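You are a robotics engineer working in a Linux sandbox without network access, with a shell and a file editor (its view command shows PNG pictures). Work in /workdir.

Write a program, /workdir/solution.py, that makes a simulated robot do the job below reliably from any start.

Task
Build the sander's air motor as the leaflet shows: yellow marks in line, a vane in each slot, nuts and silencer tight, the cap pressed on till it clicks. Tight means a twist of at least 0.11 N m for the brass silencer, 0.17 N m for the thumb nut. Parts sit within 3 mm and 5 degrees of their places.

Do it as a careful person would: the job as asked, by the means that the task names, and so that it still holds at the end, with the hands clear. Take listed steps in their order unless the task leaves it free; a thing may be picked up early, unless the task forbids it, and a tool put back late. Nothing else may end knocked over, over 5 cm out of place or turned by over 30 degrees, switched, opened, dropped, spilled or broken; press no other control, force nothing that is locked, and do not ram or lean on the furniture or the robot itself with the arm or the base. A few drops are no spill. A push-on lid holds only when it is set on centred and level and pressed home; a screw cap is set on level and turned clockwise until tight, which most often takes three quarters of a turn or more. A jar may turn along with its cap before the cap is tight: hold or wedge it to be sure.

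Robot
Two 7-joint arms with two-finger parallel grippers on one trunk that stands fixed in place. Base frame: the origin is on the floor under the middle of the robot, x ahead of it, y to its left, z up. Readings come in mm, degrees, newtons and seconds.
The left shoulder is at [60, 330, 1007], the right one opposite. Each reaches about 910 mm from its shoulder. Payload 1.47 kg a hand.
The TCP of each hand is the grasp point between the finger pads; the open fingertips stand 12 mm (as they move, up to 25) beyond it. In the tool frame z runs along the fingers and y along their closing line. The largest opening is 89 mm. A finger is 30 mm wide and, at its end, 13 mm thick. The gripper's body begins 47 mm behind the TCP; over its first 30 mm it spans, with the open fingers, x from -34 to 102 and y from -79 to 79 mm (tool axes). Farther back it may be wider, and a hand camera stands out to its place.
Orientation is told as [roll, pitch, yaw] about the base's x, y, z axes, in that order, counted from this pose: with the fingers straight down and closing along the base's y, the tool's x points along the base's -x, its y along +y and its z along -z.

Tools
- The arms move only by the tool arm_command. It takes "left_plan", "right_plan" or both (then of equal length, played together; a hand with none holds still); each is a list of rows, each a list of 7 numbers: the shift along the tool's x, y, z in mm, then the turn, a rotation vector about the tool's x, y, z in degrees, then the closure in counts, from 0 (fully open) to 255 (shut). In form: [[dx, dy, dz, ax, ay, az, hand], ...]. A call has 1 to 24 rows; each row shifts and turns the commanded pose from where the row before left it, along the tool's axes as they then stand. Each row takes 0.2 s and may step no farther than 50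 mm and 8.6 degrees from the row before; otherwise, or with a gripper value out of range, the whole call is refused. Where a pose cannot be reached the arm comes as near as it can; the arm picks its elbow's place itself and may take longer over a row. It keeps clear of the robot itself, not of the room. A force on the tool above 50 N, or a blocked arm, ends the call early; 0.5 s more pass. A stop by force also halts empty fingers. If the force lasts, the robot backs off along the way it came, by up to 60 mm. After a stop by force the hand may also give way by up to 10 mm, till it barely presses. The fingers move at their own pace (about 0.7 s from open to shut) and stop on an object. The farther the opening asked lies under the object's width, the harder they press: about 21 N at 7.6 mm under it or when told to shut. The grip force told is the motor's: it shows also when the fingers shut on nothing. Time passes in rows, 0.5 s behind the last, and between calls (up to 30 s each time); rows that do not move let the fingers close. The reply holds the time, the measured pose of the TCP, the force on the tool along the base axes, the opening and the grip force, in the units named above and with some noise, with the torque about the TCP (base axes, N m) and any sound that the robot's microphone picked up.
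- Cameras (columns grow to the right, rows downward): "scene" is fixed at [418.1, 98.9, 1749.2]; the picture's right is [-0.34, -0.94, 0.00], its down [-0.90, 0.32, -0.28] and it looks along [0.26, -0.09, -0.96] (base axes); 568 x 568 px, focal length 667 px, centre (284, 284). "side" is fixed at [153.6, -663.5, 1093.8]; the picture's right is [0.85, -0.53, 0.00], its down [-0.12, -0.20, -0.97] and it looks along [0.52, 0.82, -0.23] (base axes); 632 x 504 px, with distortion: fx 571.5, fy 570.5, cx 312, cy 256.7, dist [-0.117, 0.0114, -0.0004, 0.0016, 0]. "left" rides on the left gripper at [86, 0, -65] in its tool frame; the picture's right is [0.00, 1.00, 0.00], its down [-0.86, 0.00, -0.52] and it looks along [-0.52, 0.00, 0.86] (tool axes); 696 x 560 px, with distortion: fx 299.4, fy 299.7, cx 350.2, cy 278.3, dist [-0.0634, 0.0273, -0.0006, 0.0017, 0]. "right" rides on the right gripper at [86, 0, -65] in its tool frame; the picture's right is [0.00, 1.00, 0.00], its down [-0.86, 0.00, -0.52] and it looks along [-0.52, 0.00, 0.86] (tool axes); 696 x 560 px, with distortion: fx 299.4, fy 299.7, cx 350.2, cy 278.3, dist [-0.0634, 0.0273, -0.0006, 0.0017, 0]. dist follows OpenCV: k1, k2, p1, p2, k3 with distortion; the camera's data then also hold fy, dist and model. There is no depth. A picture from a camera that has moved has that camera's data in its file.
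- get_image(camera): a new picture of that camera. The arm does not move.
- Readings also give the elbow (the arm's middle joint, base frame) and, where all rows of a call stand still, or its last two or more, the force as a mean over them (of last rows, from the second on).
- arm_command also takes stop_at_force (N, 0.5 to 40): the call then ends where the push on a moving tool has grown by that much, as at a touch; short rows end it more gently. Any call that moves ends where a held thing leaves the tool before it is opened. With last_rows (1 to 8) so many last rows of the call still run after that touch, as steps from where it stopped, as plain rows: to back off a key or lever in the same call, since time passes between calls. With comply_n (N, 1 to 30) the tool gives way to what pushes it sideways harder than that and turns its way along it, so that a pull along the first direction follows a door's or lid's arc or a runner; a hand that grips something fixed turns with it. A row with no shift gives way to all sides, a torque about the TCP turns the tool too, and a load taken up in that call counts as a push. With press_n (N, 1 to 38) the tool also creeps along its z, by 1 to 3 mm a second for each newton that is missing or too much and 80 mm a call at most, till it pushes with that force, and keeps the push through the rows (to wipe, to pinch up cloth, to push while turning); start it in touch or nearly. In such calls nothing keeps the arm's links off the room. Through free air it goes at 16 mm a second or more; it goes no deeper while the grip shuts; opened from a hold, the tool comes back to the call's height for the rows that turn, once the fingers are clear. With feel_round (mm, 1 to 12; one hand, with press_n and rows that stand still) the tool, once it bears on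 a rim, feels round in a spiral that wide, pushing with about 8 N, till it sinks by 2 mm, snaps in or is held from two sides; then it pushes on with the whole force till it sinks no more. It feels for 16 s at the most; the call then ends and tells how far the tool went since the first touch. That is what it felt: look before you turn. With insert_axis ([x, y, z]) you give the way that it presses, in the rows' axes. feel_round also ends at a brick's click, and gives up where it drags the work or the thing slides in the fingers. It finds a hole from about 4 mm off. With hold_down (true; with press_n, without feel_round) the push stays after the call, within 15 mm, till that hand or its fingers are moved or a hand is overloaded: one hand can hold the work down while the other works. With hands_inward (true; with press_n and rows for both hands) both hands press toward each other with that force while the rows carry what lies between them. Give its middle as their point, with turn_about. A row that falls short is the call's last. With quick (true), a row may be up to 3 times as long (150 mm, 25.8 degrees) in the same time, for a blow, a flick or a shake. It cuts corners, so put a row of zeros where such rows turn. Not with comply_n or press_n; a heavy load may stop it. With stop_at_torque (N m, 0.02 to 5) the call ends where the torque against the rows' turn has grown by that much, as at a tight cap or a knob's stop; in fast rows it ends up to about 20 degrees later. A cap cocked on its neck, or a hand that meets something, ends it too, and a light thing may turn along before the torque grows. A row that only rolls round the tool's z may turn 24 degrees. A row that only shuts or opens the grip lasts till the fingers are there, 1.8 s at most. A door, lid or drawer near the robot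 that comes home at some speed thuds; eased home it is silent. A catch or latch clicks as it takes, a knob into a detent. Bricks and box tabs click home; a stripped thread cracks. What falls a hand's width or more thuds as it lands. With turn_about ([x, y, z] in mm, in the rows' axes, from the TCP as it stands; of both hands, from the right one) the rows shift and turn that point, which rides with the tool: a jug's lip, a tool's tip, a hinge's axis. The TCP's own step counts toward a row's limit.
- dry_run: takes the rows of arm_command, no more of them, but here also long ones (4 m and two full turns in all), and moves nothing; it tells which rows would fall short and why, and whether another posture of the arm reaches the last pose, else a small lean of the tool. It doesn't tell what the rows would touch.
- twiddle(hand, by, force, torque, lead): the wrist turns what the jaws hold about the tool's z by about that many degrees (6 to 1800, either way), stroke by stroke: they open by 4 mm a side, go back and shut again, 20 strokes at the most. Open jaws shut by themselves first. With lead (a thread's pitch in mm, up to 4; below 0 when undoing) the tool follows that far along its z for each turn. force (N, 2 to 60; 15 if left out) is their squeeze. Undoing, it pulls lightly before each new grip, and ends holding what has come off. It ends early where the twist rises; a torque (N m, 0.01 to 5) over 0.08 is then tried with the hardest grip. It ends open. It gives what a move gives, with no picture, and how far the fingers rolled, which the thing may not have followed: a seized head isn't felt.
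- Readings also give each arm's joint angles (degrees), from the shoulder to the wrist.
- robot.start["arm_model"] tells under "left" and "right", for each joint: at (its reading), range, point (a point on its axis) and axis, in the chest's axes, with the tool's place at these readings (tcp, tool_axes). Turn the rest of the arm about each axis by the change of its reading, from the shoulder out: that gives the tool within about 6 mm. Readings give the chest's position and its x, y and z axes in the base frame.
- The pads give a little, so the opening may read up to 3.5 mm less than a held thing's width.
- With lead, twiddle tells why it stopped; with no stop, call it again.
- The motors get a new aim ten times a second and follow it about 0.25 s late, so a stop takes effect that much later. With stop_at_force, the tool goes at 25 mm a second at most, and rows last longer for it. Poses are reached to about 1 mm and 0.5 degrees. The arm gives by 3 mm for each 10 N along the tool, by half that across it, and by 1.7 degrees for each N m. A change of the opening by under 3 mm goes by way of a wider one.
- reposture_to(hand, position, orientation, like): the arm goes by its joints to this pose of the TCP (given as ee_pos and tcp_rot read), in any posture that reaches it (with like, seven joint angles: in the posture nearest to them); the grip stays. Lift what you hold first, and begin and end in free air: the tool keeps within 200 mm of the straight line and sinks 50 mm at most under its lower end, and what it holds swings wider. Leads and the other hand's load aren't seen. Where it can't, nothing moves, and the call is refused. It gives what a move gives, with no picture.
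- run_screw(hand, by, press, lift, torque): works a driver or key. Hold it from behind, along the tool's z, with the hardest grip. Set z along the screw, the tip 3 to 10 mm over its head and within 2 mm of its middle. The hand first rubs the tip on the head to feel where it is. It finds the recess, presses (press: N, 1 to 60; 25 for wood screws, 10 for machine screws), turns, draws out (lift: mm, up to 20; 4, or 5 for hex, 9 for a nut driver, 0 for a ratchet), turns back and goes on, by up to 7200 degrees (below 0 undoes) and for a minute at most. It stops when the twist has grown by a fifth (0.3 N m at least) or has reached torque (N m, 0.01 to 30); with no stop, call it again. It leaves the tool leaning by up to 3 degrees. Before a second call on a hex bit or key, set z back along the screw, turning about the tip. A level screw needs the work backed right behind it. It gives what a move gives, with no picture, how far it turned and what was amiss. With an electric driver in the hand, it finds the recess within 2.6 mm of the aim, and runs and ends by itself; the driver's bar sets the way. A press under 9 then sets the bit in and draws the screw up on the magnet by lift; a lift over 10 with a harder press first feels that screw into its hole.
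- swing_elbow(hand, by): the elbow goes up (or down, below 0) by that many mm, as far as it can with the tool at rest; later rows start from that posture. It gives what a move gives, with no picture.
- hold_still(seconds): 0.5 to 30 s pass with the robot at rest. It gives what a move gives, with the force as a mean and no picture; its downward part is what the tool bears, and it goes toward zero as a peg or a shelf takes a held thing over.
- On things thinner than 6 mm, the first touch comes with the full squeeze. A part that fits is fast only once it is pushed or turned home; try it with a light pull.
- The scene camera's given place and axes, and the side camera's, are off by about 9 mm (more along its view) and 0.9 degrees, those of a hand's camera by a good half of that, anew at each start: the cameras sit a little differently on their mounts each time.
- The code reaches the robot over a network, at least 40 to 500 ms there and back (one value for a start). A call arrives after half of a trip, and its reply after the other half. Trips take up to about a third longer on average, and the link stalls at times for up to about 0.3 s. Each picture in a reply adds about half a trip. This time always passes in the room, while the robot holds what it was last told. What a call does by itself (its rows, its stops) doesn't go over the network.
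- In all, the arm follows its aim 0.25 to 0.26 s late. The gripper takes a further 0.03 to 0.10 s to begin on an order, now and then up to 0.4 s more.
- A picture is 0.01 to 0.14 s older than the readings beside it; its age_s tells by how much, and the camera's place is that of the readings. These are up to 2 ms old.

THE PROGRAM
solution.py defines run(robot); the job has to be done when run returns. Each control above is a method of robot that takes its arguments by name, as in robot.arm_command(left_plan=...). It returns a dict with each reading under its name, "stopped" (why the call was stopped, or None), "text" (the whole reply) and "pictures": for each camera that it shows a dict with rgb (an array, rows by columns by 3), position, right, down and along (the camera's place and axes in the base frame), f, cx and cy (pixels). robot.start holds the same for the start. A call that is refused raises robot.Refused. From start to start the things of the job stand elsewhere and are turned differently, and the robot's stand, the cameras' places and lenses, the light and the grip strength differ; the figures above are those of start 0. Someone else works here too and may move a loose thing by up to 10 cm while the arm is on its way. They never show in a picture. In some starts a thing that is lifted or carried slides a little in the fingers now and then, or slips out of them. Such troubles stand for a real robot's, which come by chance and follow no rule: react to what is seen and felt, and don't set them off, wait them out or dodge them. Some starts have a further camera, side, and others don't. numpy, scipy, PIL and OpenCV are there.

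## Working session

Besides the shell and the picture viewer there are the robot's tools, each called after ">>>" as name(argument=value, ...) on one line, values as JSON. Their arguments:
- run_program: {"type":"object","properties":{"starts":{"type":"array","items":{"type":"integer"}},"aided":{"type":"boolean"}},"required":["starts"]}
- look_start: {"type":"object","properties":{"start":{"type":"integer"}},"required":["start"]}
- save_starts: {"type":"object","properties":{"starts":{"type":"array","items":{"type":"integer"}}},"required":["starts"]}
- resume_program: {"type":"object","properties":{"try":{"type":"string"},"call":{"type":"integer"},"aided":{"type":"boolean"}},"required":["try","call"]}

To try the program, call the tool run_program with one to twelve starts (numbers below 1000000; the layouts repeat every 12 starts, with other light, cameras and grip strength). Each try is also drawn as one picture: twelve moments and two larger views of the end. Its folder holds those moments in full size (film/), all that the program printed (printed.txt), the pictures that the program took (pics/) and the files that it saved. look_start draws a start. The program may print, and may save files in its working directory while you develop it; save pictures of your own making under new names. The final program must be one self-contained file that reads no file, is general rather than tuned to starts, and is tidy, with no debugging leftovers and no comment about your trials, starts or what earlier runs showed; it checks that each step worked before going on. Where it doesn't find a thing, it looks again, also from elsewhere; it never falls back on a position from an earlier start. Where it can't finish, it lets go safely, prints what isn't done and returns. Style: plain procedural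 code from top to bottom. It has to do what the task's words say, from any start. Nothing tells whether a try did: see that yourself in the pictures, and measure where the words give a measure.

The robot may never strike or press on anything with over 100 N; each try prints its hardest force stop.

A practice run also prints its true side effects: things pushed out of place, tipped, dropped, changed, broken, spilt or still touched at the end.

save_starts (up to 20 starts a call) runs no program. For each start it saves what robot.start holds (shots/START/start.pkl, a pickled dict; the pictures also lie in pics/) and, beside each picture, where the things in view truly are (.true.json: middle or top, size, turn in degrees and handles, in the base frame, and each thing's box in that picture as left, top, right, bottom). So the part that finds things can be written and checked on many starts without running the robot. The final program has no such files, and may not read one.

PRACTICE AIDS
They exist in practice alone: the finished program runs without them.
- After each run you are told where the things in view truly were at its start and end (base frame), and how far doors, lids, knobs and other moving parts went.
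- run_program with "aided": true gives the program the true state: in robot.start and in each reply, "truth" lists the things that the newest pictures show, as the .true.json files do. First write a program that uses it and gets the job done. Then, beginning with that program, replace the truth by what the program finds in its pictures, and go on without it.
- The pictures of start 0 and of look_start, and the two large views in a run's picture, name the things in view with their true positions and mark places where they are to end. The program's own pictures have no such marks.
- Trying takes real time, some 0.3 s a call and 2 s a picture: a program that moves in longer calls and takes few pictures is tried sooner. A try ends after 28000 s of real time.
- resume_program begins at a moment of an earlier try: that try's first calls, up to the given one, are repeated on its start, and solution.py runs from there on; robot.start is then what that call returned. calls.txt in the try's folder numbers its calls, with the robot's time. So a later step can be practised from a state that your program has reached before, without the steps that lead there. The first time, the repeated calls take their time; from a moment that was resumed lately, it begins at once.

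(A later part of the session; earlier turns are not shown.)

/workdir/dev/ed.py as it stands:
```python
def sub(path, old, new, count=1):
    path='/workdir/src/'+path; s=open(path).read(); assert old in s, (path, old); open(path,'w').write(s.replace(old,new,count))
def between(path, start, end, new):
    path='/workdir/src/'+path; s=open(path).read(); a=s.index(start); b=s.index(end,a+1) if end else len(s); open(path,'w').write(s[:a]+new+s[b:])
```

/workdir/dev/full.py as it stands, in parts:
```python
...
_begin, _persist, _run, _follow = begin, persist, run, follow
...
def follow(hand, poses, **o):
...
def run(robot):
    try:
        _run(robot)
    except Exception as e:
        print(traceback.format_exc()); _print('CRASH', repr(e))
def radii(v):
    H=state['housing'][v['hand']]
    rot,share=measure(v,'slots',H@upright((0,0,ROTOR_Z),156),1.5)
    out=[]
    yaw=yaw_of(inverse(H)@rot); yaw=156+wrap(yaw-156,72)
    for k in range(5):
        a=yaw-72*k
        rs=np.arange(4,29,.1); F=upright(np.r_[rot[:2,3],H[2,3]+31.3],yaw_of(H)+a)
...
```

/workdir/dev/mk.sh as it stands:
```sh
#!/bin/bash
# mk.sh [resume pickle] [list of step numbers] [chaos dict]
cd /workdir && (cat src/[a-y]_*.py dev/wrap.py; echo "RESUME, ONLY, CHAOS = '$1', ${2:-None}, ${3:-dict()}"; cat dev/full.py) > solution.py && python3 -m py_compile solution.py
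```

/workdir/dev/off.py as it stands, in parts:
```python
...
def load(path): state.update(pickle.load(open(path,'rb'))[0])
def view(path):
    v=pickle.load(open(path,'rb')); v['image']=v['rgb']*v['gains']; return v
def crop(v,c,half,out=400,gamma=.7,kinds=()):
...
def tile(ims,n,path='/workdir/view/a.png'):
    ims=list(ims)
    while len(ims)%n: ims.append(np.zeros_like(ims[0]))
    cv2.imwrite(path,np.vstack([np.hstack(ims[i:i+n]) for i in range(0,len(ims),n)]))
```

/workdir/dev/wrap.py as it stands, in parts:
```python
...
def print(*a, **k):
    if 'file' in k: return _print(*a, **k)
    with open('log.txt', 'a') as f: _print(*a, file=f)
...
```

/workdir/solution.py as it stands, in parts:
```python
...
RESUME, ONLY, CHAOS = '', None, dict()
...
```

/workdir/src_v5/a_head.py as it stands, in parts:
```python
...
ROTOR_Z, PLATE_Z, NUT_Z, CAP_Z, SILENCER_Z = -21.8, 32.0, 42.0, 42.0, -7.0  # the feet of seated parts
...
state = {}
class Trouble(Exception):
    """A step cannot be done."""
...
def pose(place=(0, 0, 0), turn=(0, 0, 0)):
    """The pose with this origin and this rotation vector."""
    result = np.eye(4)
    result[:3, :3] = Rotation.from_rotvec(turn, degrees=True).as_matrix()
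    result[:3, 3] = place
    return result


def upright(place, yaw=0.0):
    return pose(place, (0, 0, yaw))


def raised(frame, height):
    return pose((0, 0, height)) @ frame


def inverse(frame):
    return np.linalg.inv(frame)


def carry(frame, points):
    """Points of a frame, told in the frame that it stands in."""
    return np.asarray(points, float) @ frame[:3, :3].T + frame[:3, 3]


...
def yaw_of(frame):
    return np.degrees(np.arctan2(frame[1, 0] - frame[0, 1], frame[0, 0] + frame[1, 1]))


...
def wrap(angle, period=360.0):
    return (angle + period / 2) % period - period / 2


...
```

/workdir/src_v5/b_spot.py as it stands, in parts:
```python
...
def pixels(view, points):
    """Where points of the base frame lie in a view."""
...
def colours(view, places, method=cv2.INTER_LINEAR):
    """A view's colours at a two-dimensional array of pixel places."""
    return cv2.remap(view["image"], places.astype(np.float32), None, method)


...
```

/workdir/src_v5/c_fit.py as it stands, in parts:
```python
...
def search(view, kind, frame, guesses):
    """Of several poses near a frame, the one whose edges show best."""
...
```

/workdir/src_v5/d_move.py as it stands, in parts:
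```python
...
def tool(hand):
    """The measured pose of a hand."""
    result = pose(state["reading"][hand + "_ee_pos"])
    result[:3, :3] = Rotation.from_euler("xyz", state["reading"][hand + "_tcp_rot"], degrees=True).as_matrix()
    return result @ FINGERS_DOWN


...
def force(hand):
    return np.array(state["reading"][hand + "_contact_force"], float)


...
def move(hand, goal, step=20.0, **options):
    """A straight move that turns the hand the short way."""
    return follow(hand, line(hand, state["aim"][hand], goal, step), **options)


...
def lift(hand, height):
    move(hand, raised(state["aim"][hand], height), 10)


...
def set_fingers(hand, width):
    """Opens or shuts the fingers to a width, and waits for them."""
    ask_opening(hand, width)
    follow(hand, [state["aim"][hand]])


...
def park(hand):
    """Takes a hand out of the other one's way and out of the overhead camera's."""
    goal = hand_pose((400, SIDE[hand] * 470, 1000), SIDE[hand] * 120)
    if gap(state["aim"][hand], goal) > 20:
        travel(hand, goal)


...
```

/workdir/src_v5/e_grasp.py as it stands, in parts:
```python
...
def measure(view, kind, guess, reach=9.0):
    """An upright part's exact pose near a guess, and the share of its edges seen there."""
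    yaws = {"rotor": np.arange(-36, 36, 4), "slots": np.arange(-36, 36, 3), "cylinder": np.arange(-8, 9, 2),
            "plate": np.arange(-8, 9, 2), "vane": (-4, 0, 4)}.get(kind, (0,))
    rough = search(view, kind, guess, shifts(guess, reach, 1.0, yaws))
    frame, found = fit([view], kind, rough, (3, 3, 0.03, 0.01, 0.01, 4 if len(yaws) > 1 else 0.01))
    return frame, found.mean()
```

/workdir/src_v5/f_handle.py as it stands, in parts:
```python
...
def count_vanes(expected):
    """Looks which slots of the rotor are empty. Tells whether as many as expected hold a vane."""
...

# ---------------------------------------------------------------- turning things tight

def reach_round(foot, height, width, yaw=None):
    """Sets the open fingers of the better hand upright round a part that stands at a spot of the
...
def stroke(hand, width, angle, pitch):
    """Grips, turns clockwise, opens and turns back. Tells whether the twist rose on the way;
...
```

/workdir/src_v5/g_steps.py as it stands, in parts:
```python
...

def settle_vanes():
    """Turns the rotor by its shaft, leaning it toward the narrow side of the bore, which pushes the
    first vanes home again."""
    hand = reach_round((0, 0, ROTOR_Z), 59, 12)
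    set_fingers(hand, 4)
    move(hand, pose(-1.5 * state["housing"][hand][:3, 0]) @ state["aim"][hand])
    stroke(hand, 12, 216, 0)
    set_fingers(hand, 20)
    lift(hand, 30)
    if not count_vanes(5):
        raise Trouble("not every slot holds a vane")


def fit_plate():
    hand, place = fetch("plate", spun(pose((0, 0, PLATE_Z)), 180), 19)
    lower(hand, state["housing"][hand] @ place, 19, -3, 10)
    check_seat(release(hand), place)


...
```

```bash
cd /workdir && ls runs | tail -14; for d in runs/030_*; do echo "== $d"; grep -A12 "^== cap" $d/log.txt | grep -E "lower|touch|pressed|seated"; grep RADII $d/log.txt; grep -n -i -E "snap|click" $d/trace.txt | cut -c1-260; done
```

```text
029_start3
029_start4
030_start100
030_start101
030_start102
030_start103
030_start104
030_start105
030_start106
030_start107
030_start108
030_start109
030_start110
030_start111
== runs/030_start100
  lower (0, 0) False F [-1.5 -0.6  3.9] [ 0.09 -0.41  1.3 ] [ 0.   0.1 -0.3]
  cap seated 0.88 [ 0.26  0.06 -0.  ] [ 0. -0.  0.]
  touch left 1.0991454726784013 [-0.6  0.1  0.3]
  pressed 0.8991454726783559 [-8.9  3.6 14.8] snap
  RADII 158:13.6 86:14.5 14:16.0 302:17.3 230:15.2
  RADII 167:13.8 95:14.6 23:15.0 311:15.5 239:15.4
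254:340 892.5 arm_com l 10 {'stop_at_force': 4} [681.0, 60.1, 860.2] [0.0, -0.2, 75.2] F [-0.6, 0.1, 0.3] T [-0.01, -0.01, -0.03] w 0.0 22.2 J [15, 49, 14, 63, -12, 69, -76] stopped in row 9 (left hand): the force on the tool changed by as much heard:snap
== runs/030_start101
  lower (0, 0) False F [-1.3 -0.9  4.2] [-0.24 -0.24  0.4 ] [-0.2 -0.1  0. ]
  cap seated 0.93 [-0.32  0.71 -0.  ] [ 0. -0.  0.]
  touch left 1.1028157923233266 [ 0.2  0.3 -0.4]
  pressed 0.9028157923233948 [-8.3  3.2 16.3] snap
  RADII 156:13.9 84:14.0 12:15.6 300:16.6 228:15.4
  RADII 172:21.0 100:14.6 28:16.1 316:16.2 244:14.9
232:313 721.0 arm_com l 10 {'stop_at_force': 4} [680.5, 58.8, 860.3] [0.0, -0.2, 75.2] F [0.2, 0.3, -0.4] T [-0.03, 0.02, -0.01] w 0.0 22.1 J [15, 50, 15, 63, -12, 69, -76] stopped in row 9 (left hand): the force on the tool changed by as much heard:snap
== runs/030_start102
  lower (0, 0) False F [-1.1 -0.4  3.3] [0.34 0.08 0.55] [ 0.1 -0.  -0.2]
  cap seated 0.80 [ 0.32 -0.33 -0.  ] [ 0. -0.  0.]
  touch left 0.8033569892164678 [-0.3  0.4  0.7]
  pressed -0.09664301078350945 [-8.8  4.  14.7] snap
  RADII 157:13.7 85:14.4 13:15.5 301:17.1 229:15.0
  RADII 168:13.6 96:14.6 312:15.9 240:15.2
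223:296 693.6 arm_com l 10 {'press_n': 15} [680.9, 59.5, 859.0] [-0.2, 0.0, 74.9] F [-8.8, 4.0, 14.7] T [0.07, 0.23, -0.01] w 0.0 21.7 J [15, 49, 15, 63, -12, 68, -76]  heard:snap
== runs/030_start103
  lower (0, 0) True F [0.4 0.2 0.5] [-0.07  0.25  0.25] [-0.  -0.2  0.1]
  cap seated 0.88 [ 0.07  0.25 -0.  ] [ 0. -0.  0.]
  touch left 1.0951900861404056 [-0.7  0.1  1.1]
  pressed -0.20480991385966263 [-5.8  3.7 14.6] snap
  RADII 156:13.5 84:14.1 12:15.6 300:16.7 228:15.0
  RADII 170:13.6 98:14.9 26:15.1 314:15.9 242:14.7
223:298 676.1 arm_com l 10 {'press_n': 15} [680.9, 61.6, 858.8] [-0.2, 0.1, 75.1] F [-5.8, 3.7, 14.6] T [0.12, 0.17, 0.0] w 0.0 21.9 J [12, 50, 20, 64, -16, 69, -74]  heard:snap
== runs/030_start104
  lower (0, 0) True F [ 0.4 -1.   1.8] [ 0.44  0.43 -0.1 ] [ 0.1 -0.  -0. ]
  cap seated 0.89 [ 0.15  0.37 -0.  ] [ 0. -0.  0.]
  touch left 1.098829268190002 [-0.4  0.7  0.8]
  pressed -0.3011707318100889 [-7.8  3.7 14.4] snap
  RADII 159:13.6 87:14.9 15:16.0 303:16.2 231:15.5
  RADII 177:22.0 105:14.4 33:15.0 321:15.0 249:15.0
221:294 770.7 arm_com l 10 {'press_n': 15} [680.1, 60.1, 858.8] [-0.2, 0.0, 75.2] F [-7.8, 3.7, 14.4] T [0.07, 0.25, -0.03] w 0.0 15.8 J [16, 49, 13, 64, -11, 68, -76]  heard:snap
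== runs/030_start105
  lower (0, 0) True F [-0.7  1.3  0.4] [-0.27 -0.5   0.4 ] [-0.1  0.   0.2]
  cap seated 0.91 [ 0.48 -0.29 -0.  ] [ 0. -0.  0.]
  touch left 1.1008040980573242 [ 0.1 -0.8  0.2]
  pressed 0.10080409805732415 [-8.1  3.6 15.1] snap
  RADII 157:13.6 85:14.5 13:15.0 301:16.7 229:15.4
  RADII 176:22.5 104:14.9 32:14.9 320:15.2 248:14.8
286:384 926.4 arm_com l 10 {'press_n': 15} [679.9, 59.8, 859.1] [0.0, -0.2, 75.0] F [-8.1, 3.6, 15.1] T [0.0, 0.21, -0.04] w 0.0 21.9 J [12, 50, 20, 63, -16, 69, -74]  heard:snap
== runs/030_start106
  lower (0, 0) False F [ 1.9 -1.3  3. ] [ 0.26 -0.37 -0.06] [-0.2 -0.3 -0. ]
  cap seated 0.93 [ 0.7   0.08 -0.  ] [ 0. -0.  0.]
  touch left 0.8024007598644403 [-0.2 -0.2  1.3]
  pressed -0.2975992401355825 [-3.9  1.3 13.5] snap
  RADII 156:13.5 84:14.5 12:15.4 300:16.5 228:15.3
  RADII 169:21.0 97:14.7 25:17.0 313:15.9 241:14.5
222:298 646.9 arm_com l 10 {'press_n': 15} [681.2, 58.5, 858.8] [-0.4, -0.1, 75.2] F [-3.9, 1.3, 13.5] T [0.08, 0.18, -0.01] w 0.1 22.3 J [14, 50, 16, 63, -13, 68, -75]  heard:snap
== runs/030_start107
  lower (0, 0) True F [-0.1  0.   1.2] [ 0.72 -0.15  0.  ] [-0.1  0.1 -0.1]
  cap seated 0.84 [ 0.27 -0.01 -0.  ] [ 0. -0.  0.]
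  touch left 1.0995042255274257 [0.6 0.6 1.2]
  pressed 0.8995042255273802 [-7.4  3.3 14.6] snap
  RADII 156:13.5 84:15.1 12:16.1 300:16.4 228:15.2
  RADII 169:13.9 97:14.8 25:15.1 313:15.6 241:14.4
255:341 801.5 arm_com r 1  [681.3, 61.7, 848.9] [0.0, 10.0, -120.2] F [-0.3, -0.7, 0.5] T [0.0, 0.01, 0.01] w 53.2 0.1 J [31, 56, 0, 53, 6, 61, -31]  heard:snap
== runs/030_start108
  lower (0, 0) True F [0.8 0.  2.1] [-0.03  0.26  0.14] [0.2 0.1 0. ]
  cap seated 0.86 [-0.15 -0.3  -0.  ] [ 0. -0.  0.]
  touch left 1.0059019986441626 [0.1 0.2 0.9]
  pressed -0.2940980013559056 [-7.   3.4 14.7] snap
  RADII 157:13.8 85:15.6 13:15.7 301:16.2 229:15.8
  RADII 172:21.3 100:15.2 28:15.2 316:15.6 244:14.7
218:291 694.8 arm_com l 10 {'press_n': 15} [680.7, 60.3, 858.8] [0.0, 0.1, 75.2] F [-7.0, 3.4, 14.7] T [0.13, 0.17, 0.02] w 0.3 15.2 J [12, 50, 19, 63, -16, 69, -74]  heard:snap
== runs/030_start109
  lower (0, 0) True F [-0.2 -0.3  0.8] [0.34 0.25 3.2 ] [ 0.1 -0.1 -0.1]
  lower (0, 0) True F [-0.9  0.1 -0.2] [0.17 0.2  3.4 ] [ 0.2 -0.1  0. ]
  lower (0, 0.7) True F [-0.4 -0.2  0. ] [0.27 0.37 3.  ] [ 0.2 -0.1  0. ]
  lower (0, -0.7) True F [-0.2 -0.1  0.5] [ 0.38 -0.04  3.6 ] [ 0.4 -0.2  0.1]
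  lower (0.8, 0) True F [-0.6 -0.7  1.1] [ 1.05 -0.62  4.1 ] [-0.2 -0.1  0.1]
  lower (-0.8, 0) False F [-1.2  0.5  4.1] [-0.03  0.92  2.5 ] [ 0.2 -0.3  0.2]
  lower (0, 0) True F [0.  0.7 1.3] [-0.13  1.2   0.5 ] [0.  0.4 0.1]
  cap seated 0.91 [ 0.43  0.07 -0.  ] [ 0. -0.  0.]
  touch left 1.004907064803433 [0.4 0.5 0.6]
  RADII 157:13.4 85:14.7 13:15.4 301:17.9 229:15.2
  RADII 163:13.8 91:15.0 307:15.7 235:14.5
245:322 689.2 arm_com l 10 {'stop_at_force': 4} [679.7, 59.8, 860.2] [0.0, -0.3, 74.8] F [0.4, 0.5, 0.6] T [0.01, 0.01, -0.01] w 0.0 18.2 J [14, 49, 16, 63, -14, 69, -75] stopped in row 9 (left hand): the force on the tool changed by as much heard:snap
== runs/030_start110
  lower (0, 0) False F [-1.6 -0.6  3.8] [ 0.26 -0.21  0.14] [-0.2 -0.   0.1]
  cap seated 0.86 [-0.32 -0.58 -0.  ] [ 0. -0.  0.]
  touch left 1.1029437918389249 [-0.3  0.7  0.1]
  pressed -0.3970562081610751 [-6.7  1.9 13.6] snap
  RADII 159:13.5 87:14.8 15:15.8 303:16.5 231:15.9
  RADII 174:22.9 102:15.5 30:15.6 318:16.2 246:15.2
216:289 668.3 arm_com l 10 {'press_n': 15} [681.1, 59.6, 858.8] [-0.4, 0.0, 74.8] F [-6.7, 1.9, 13.6] T [0.11, 0.23, 0.04] w 0.0 21.7 J [15, 49, 14, 64, -12, 68, -76]  heard:snap
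== runs/030_start111
  lower (0, 0) True F [-0.5  0.4  1.2] [0.08 0.23 0.35] [ 0.1  0.  -0.1]
  cap seated 0.80 [ 0.46 -0.34 -0.  ] [ 0. -0.  0.]
  touch left 0.9061762750108073 [-0.4  0.5 -0.1]
  pressed 0.7061762750107619 [-7.5  3.5 14.9] snap
  RADII 157:13.7 85:14.7 13:15.6 301:16.3 229:15.6
  RADII 165:14.0 93:14.9 21:15.6 309:16.7 237:14.9
213:285 632.0 arm_com r 1  [680.7, 60.1, 849.7] [0.0, 10.3, -120.1] F [0.9, -0.5, -0.2] T [0.01, -0.02, 0.01] w 52.3 0.0 J [32, 56, -3, 55, 8, 61, -33]  heard:snap
```

```bash
cd /workdir && ls runs/030_start106 | grep -v "^v0" | head -50; ls runs/030_start106/film | head -30; cat runs/030_start106/printed.txt | head; grep -n -B1 -A8 "^== settling" runs/030_start106/log.txt | cut -c1-200
```

```text
calls.txt
film
film.png
log.txt
pics
printed.txt
solution.py
state_1.pkl
state_10.pkl
state_11.pkl
state_12.pkl
state_13.pkl
state_14.pkl
state_15.pkl
state_16.pkl
state_17.pkl
state_18.pkl
state_19.pkl
state_2.pkl
state_3.pkl
state_4.pkl
state_5.pkl
state_6.pkl
state_7.pkl
state_8.pkl
state_9.pkl
state_99.pkl
trace.txt
00_0s.png
01_22s.png
02_62s.png
03_88s.png
04_129s.png
05_165s.png
06_233s.png
07_291s.png
08_404s.png
09_513s.png
10_683s.png
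11_758s.png
ALL DONE
96-  RADII 156:13.5 84:14.5 12:15.4 300:16.5 228:15.3
97:== settling the vanes
98-  slots 0.99 [313.  25.  97. 169. 241.] [0.39 0.88 1.   1.   1.  ]
99-  slots 0.95 [313.  25.  97. 169. 241.] [1.   0.88 1.   1.   1.  ]
100-SAVED 10 call 178 sim 308.8 real 433
101-  RADII 169:21.0 97:14.7 25:17.0 313:15.9 241:14.5
102-== end plate
103-  swing elbow [-3.2, 60.6, 55.9, 58.7, -47.1, 80.8, -111.2]
104-  -> [12.0, 49.9, 20.9, 61.0, -16.8, 72.0, -122.5] [-0.03 -0.53 -0.46]
105-  plate seen 0.79 off 2.2 [ 678.93 -150.16  739.95] [ 0.  -0.  -9.2]
```

```bash
cd /workdir && export OMP_NUM_THREADS=1 && cat dev/off.py | head -40; for d in runs/030_*; do echo -n "$d: "; grep -A4 "^== settling" $d/log.txt | grep -E "SAVED|slots" | awk '{printf "%s %s %s %s | ", $1,$2,$3,$4}'; echo; done; ls runs/030_start106/v01[6-8]*
```

```text
import glob,pickle,sys,time
exec(''.join(open(f).read() for f in sorted(glob.glob('/workdir/src/[a-y]_*.py'))))
np.set_printoptions(precision=2, suppress=True, linewidth=200)
def load(path): state.update(pickle.load(open(path,'rb'))[0])
def view(path):
    v=pickle.load(open(path,'rb')); v['image']=v['rgb']*v['gains']; return v
def crop(v,c,half,out=400,gamma=.7,kinds=()):
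    u,w=pixels(v,np.array(c,float)); h=half*v['f']/np.linalg.norm(np.array(c)-v['eye'][:3,3]); s=out/(2*h)
    M=np.array([[-s,0,out/2+s*u],[0,-s,out/2+s*w]])
    im=cv2.warpAffine(v['rgb'],M,(out,out),flags=cv2.INTER_CUBIC)[...,::-1]; im=(255*(im/255.)**gamma).astype('u1').copy()
    for kind,T in kinds:
        m=match_edges(v,kind,T,1.5); P=pixels(v,carry(T,m[0]))
        for p,q,ok in zip(P,m[1],m[3]):
            cv2.circle(im,tuple((M@[*p,1]*16).astype(int)),16,(0,255,0) if ok and np.linalg.norm(p-q)<.8 else (255,0,255),-1,cv2.LINE_AA,4)
    return im
def pads(v): return carry(v['tool'],(0,0,25))
def tile(ims,n,path='/workdir/view/a.png'):
    ims=list(ims)
    while len(ims)%n: ims.append(np.zeros_like(ims[0]))
    cv2.imwrite(path,np.vstack([np.hstack(ims[i:i+n]) for i in range(0,len(ims),n)]))
runs/030_start100: slots 1.0 [311. 23. | SAVED 10 call 216 | 
runs/030_start101: slots 1.0 [244. 316. | SAVED 10 call 194 | 
runs/030_start102: slots 1.0 [ 24. | SAVED 10 call 172 | 
runs/030_start103: slots 1.0 [314. 26. | SAVED 10 call 179 | 
runs/030_start104: slots 0.98 [321. 33. | SAVED 10 call 175 | 
runs/030_start105: slots 1.0 [320. 32. | SAVED 10 call 174 | 
runs/030_start106: slots 0.99 [313. 25. | slots 0.95 [313. 25. | SAVED 10 call 178 | 
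runs/030_start107: slots 1.0 [241. 313. | SAVED 10 call 179 | 
runs/030_start108: slots 0.99 [316. 28. | SAVED 10 call 173 | 
runs/030_start109: slots 0.97 [ 19. | slots 0.96 [ 19. | SAVED 10 call 191 | 
runs/030_start110: slots 0.99 [318. 30. | SAVED 10 call 172 | 
runs/030_start111: slots 1.0 [ 21. | SAVED 10 call 172 | 
runs/030_start106/v0161.pkl
runs/030_start106/v0162.pkl
runs/030_start106/v0172.pkl
runs/030_start106/v0174.pkl
runs/030_start106/v0176.pkl
runs/030_start106/v0178.pkl
runs/030_start106/v0179.pkl
runs/030_start106/v0183.pkl
runs/030_start106/v0189.pkl
```

```bash
cd /workdir && export OMP_NUM_THREADS=1 && cat > dev/r1.py <<'E'
exec(open('/workdir/dev/off.py').read())
import re
ims=[]
for d in sorted(glob.glob('/workdir/runs/030_*')):
    n=int(re.search(r'SAVED 10 call (\d+)',open(d+'/log.txt').read()).group(1))
    load(d+'/state_10.pkl')
    v=view(f'{d}/v{n+1:04d}.pkl')
    H=state['housing'][v['hand']]
    ims.append(crop(v,carry(H,(0,0,31)),32,out=300))
tile(ims,4)
E
python3 dev/r1.py
```

```text
(no output)
```

View /workdir/view/a.png

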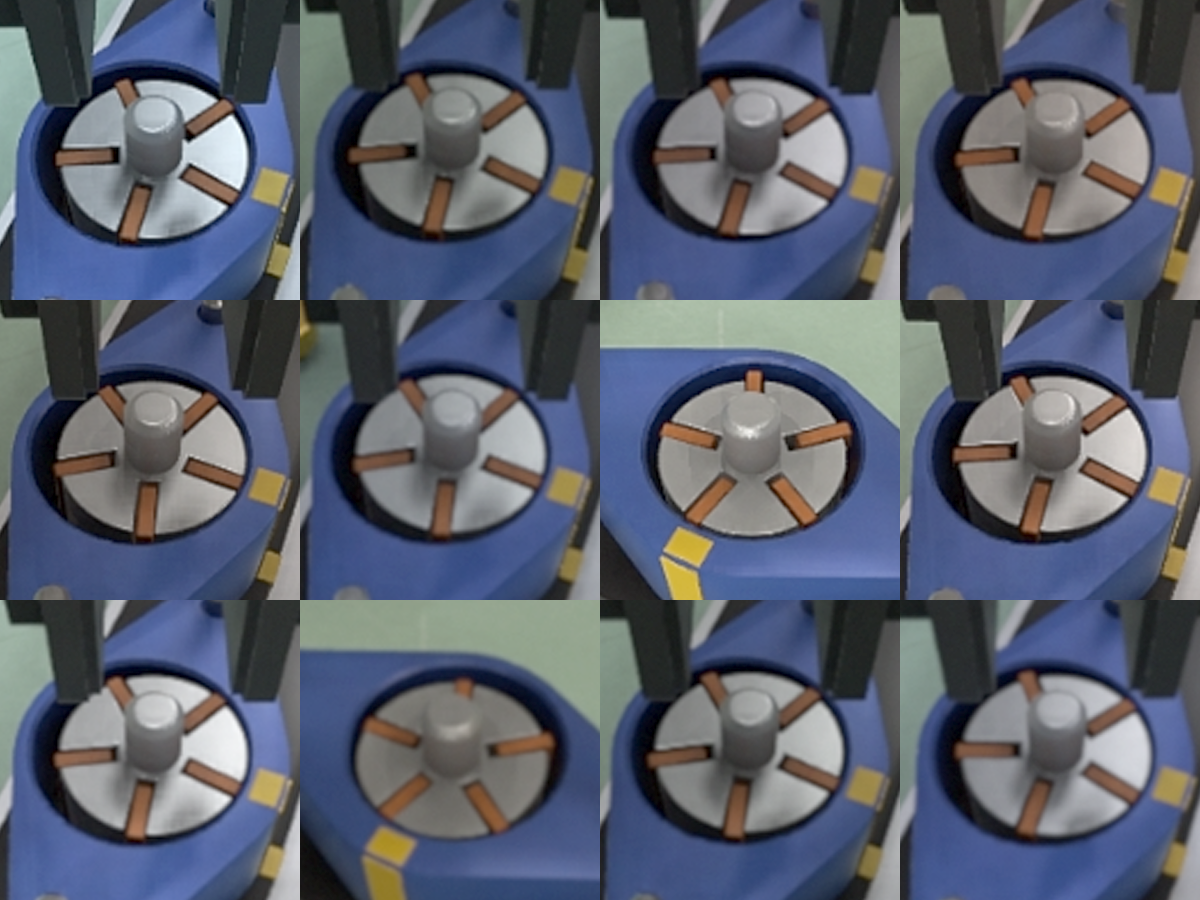

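```bash
cd /workdir && export OMP_NUM_THREADS=1 && cat dev/ed.py; cat dev/sum.sh; for d in runs/030_*; do echo -n "$d: "; grep -c "trying again" $d/log.txt; done; grep -h "trying again" runs/030_*/log.txt | sort | uniq -c
```

```text
def sub(path, old, new, count=1):
    path='/workdir/src/'+path; s=open(path).read(); assert old in s, (path, old); open(path,'w').write(s.replace(old,new,count))
def between(path, start, end, new):
    path='/workdir/src/'+path; s=open(path).read(); a=s.index(start); b=s.index(end,a+1) if end else len(s); open(path,'w').write(s[:a]+new+s[b:])
#!/bin/bash
for d in "$@"; do echo "--- $d $(tail -1 $d/printed.txt | cut -c1-100)"; grep -E "CHAOS|trying again|fell short|touched on|not held|examined|Stopped|unwind|RADII|grasp.*cost [0-9]{2,} .*tilt [1-9]|not clear" $d/log.txt | sed -E 's/; trying again//; s/\] \[.*//; s/ +/ /g' | cut -c1-130; done
runs/030_start100: 3
runs/030_start101: 1
runs/030_start102: 0
runs/030_start103: 1
runs/030_start104: 0
runs/030_start105: 3
runs/030_start106: 0
runs/030_start107: 2
runs/030_start108: 0
runs/030_start109: 1
runs/030_start110: 0
runs/030_start111: 0
      1 cap: the cap could not be gripped; trying again
      1 cylinder: the cylinder could not be gripped; trying again
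      1 cylinder: the cylinder slipped in the fingers; trying again
      2 end plate: the plate slipped in the fingers; trying again
      3 nut 1: the nut slipped in the fingers; trying again
      1 vane 1: the vane slipped in the fingers; trying again
      1 vane 2: the vane could not be gripped; trying again
      1 vane 2: the vane slipped in the fingers; trying again
```

```bash
cd /workdir && export OMP_NUM_THREADS=1 && cat > dev/ed1.py <<'E'
exec(open('/workdir/dev/ed.py').read())
sub('f_handle.py','''# ---------------------------------------------------------------- turning things tight
''','''def outermost_vane(hand):
    """How far from the rotor's axis the vanes on the bore's wide side stand, at the most."""
    view, housing = look(hand), state["housing"][hand]
    rotor, _ = measure(view, "slots", housing @ pose((0, 0, ROTOR_Z)), 1)
    radii = np.arange(15, 26, 0.1)
    spokes = [rotor @ upright((0, 0, 31.3 - ROTOR_Z), angle) for angle in range(0, 360, 72)]
    tops = [carry(spoke, radii[:, None] * (1, 0, 0)) for spoke in spokes if abs(yaw_of(inverse(housing) @ spoke)) < 90]
    brown = colours(view, pixels(view, np.array(tops)), cv2.INTER_CUBIC) @ (1, 0, -1)
    ends = (brown < 0.62 * brown[:, :20].mean(1, keepdims=True)).argmax(1)
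    print("  ends", radii[ends] - 5.7)  # dbg
    return radii[ends].max() - 5.7


# ---------------------------------------------------------------- turning things tight
''')
between('g_steps.py','def settle_vanes','def fit_plate','''def settle_vanes():
    """Turns the rotor by its shaft, leaning it toward the narrow side of the bore, which pushes
    the vanes home that have crept outward."""
    for _ in range(4):
        hand = reach_round((0, 0, ROTOR_Z), 59, 12)
        set_fingers(hand, 4)
        move(hand, pose(-1.5 * state["housing"][hand][:3, 0]) @ state["aim"][hand])
        stroke(hand, 12, 216 + wrap(state["rotor yaw"] - 156, 72), 0)
        set_fingers(hand, 20)
        lift(hand, 30)
        radius = outermost_vane(hand)
        if not count_vanes(5):
            raise Trouble("not every slot holds a vane")
        if radius < 16.05:
            break


''')
E
python3 dev/ed1.py && cat > dev/r2.py <<'E'
exec(open('/workdir/dev/off.py').read())
import re
for d in sorted(glob.glob('/workdir/runs/030_*')):
    n=int(re.search(r'SAVED 10 call (\d+)',open(d+'/log.txt').read()).group(1))
    load(d+'/state_10.pkl')
    fs=sorted(f for f in glob.glob(d+'/v*.pkl') if n-14<int(f[-8:-4])<=n+1)
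    print(d[-3:],re.findall('RADII.*',open(d+'/log.txt').read())[-1])
    for f in fs:
        v=view(f)
        if v.get('hand')=='left' and v['opening']<30:
            look=lambda h: v
            outermost_vane(v['hand']); break
E
python3 dev/r2.py
```

```text
100 RADII 167:13.8 95:14.6 23:15.0 311:15.5 239:15.4
  ends [14.9 15.6]
101 RADII 172:21.0 100:14.6 28:16.1 316:16.2 244:14.9
  ends [16.2 16.3]
102 RADII 168:13.6 96:14.6 312:15.9 240:15.2
  ends [14.9 16. ]
103 RADII 170:13.6 98:14.9 26:15.1 314:15.9 242:14.7
  ends [15.2  9.3]
104 RADII 177:22.0 105:14.4 33:15.0 321:15.0 249:15.0
  ends [15.2 15.1]
105 RADII 176:22.5 104:14.9 32:14.9 320:15.2 248:14.8
  ends [15.1 15.3]
106 RADII 169:21.0 97:14.7 25:17.0 313:15.9 241:14.5
  ends [16.8  9.3]
107 RADII 169:13.9 97:14.8 25:15.1 313:15.6 241:14.4
  ends [15.4 15.7]
108 RADII 172:21.3 100:15.2 28:15.2 316:15.6 244:14.7
  ends [15.3 15.7]
109 RADII 163:13.8 91:15.0 307:15.7 235:14.5
  ends [15.5  9.3]
110 RADII 174:22.9 102:15.5 30:15.6 318:16.2 246:15.2
  ends [15.6 16.4]
111 RADII 165:14.0 93:14.9 21:15.6 309:16.7 237:14.9
  ends [15.8 16.8]
```

```bash
cd /workdir && export OMP_NUM_THREADS=1 && cat > dev/r2.py <<'E'
exec(open('/workdir/dev/off.py').read())
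import re
ims=[]
for d in ['/workdir/runs/030_start%d'%k for k in (103,106,109)]:
    n=int(re.search(r'SAVED 10 call (\d+)',open(d+'/log.txt').read()).group(1))
    load(d+'/state_10.pkl')
    fs=sorted(f for f in glob.glob(d+'/v*.pkl') if n-14<int(f[-8:-4])<=n+1)
    for f in fs:
        v=view(f)
        if v.get('hand')=='left' and v['opening']<30:
            H=state['housing'][v['hand']]
            ims.append(crop(v,carry(H,(0,0,31)),32,out=400))
            rotor,_=measure(v,'slots',H@pose((0,0,ROTOR_Z)),1)
            for a in range(0,360,72):
                s=rotor@upright((0,0,31.3-ROTOR_Z),a)
                if -90<yaw_of(inverse(H)@s)<0:
                    print(colours(v,pixels(v,carry(s,np.arange(9,26,1.)[:,None]*(1,0,0))[None]))[0].round().astype(int).tolist())
            break
tile(ims,3)
E
python3 dev/r2.py; grep -A3 "^== settling" runs/030_start1{03,06,09}/log.txt | grep slots
```

```text
[[105, 104, 105], [110, 111, 110], [106, 105, 106], [98, 97, 98], [93, 91, 91], [90, 82, 80], [98, 74, 63], [109, 66, 44], [114, 64, 38], [114, 64, 38], [116, 66, 40], [116, 68, 43], [104, 64, 46], [49, 28, 26], [8, 6, 19], [6, 11, 33], [27, 36, 68]]
[[98, 98, 99], [95, 95, 95], [92, 93, 93], [93, 93, 93], [93, 94, 94], [79, 78, 77], [81, 73, 68], [76, 52, 37], [79, 46, 27], [81, 46, 27], [85, 48, 28], [88, 50, 29], [90, 54, 37], [53, 32, 27], [6, 3, 16], [28, 34, 59], [29, 38, 72]]
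[[102, 104, 104], [112, 114, 114], [109, 110, 111], [110, 111, 111], [109, 109, 110], [108, 109, 109], [103, 103, 103], [95, 90, 86], [90, 73, 64], [92, 61, 46], [97, 59, 40], [96, 58, 39], [87, 54, 37], [56, 33, 24], [19, 9, 11], [8, 9, 25], [14, 21, 47]]
runs/030_start103/log.txt-  slots 1.0 [314.  26.  98. 170. 242.] [0.63 1.   1.   1.   1.  ]
runs/030_start106/log.txt-  slots 0.99 [313.  25.  97. 169. 241.] [0.39 0.88 1.   1.   1.  ]
runs/030_start106/log.txt-  slots 0.95 [313.  25.  97. 169. 241.] [1.   0.88 1.   1.   1.  ]
runs/030_start109/log.txt-  slots 0.97 [ 19.  91. 163. 235. 307.] [1.   1.   1.   1.   0.27]
runs/030_start109/log.txt-  slots 0.96 [ 19.  91. 163. 235. 307.] [1. 1. 1. 1. 1.]
```

View /workdir/view/a.png

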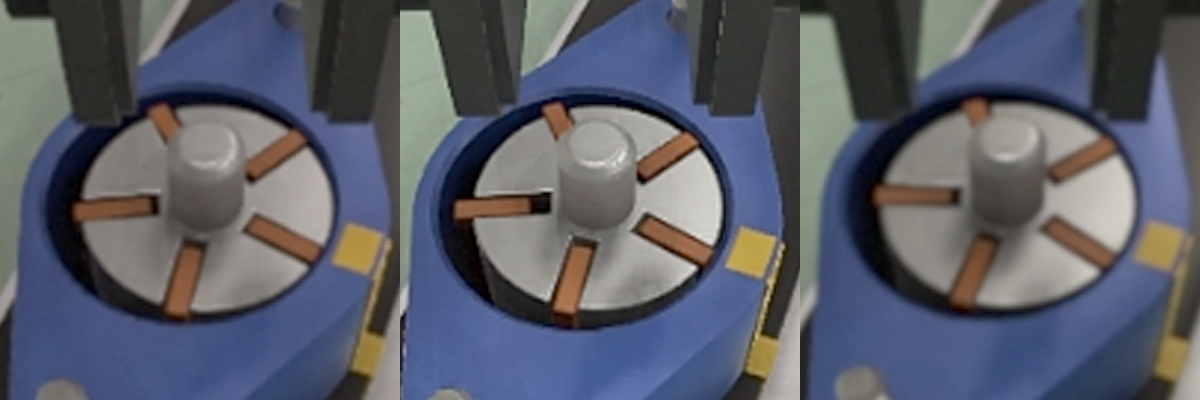

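```bash
cd /workdir && export OMP_NUM_THREADS=1 && cat > dev/ed1.py <<'E'
exec(open('/workdir/dev/ed.py').read())
sub('f_handle.py','''    ends = (brown < 0.62 * brown[:, :20].mean(1, keepdims=True)).argmax(1)
    print("  ends", radii[ends] - 5.7)  # dbg
    return radii[ends].max() - 5.7
''','''    on_vane = brown >= 0.62 * np.maximum(brown.max(1, keepdims=True), 30)
    print("  ends", (radii * on_vane).max(1) - 5.7)  # dbg
    return (radii * on_vane).max() - 5.7
''')
E
python3 dev/ed1.py; cat > dev/r2.py <<'E'
exec(open('/workdir/dev/off.py').read())
import re
for d in sorted(glob.glob('/workdir/runs/030_*')):
    n=int(re.search(r'SAVED 10 call (\d+)',open(d+'/log.txt').read()).group(1))
    load(d+'/state_10.pkl')
    fs=sorted(f for f in glob.glob(d+'/v*.pkl') if n-14<int(f[-8:-4])<=n+1)
    for f in fs:
        v=view(f)
        if v.get('hand')=='left' and v['opening']<30:
            look=lambda h: v
            outermost_vane(v['hand']); break
E
python3 dev/r2.py | tr '\n' ' '; sed -n 1,200p runs/030_start106/trace.txt | sed -n '/twiddle/p' | cut -c1-220 | head -3
```

```text
  ends [14.8 15.3]   ends [16.1 15.9]   ends [14.8 15.5]   ends [15.1 15.6]   ends [15.  14.9]   ends [14.9 15.1]   ends [16.7 16. ]   ends [15.3 15.3]   ends [15.  15.5]   ends [15.3 16.1]   ends [15.4 16.2]   ends [15.7 16.5] 259 512.8 twiddle l 0 {'hand': 'left', 'by': 720, 'lead': 1.0, 'torque': 0.24} [680.1, 104.6, 850.0] [0.2, -0.5, 131.8] F [0.6, -0.1, -0.4] T [0.01, -0.01, -0.03] w 37.8 0.0 J [4, 48, 25, 70, -20, 67, -18] the twist at t
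```

```bash
cd /workdir && export OMP_NUM_THREADS=1 && python3 - <<'E'
s=open('dev/full.py').read()
s=s.replace("""        _run(robot)
    except""","""        _run(robot)
        if CHAOS.get('pull') and state.get('next') == 99:
            hand = reach_round((0, 0, CAP_Z + 1), 5, 44.8, 90)
            set_fingers(hand, 0); z0 = tool(hand)[2, 3]; aim = state['aim'][hand]
            for k in range(1, 9):
                follow(hand, [raised(aim, 0.6 * k)] * 3)
                print('  PULL', k, round(tool(hand)[2, 3] - z0, 1), force(hand), state['reading'].get('heard'))
                if force(hand)[2] < -6: break
            follow(hand, [aim] * 2); set_fingers(hand, 54); lift(hand, 30); park(hand)
    except""")
open('dev/full.py','w').write(s)
E
dev/mk.sh "" None "dict(pull=1)"
```

```text
(no output)
```

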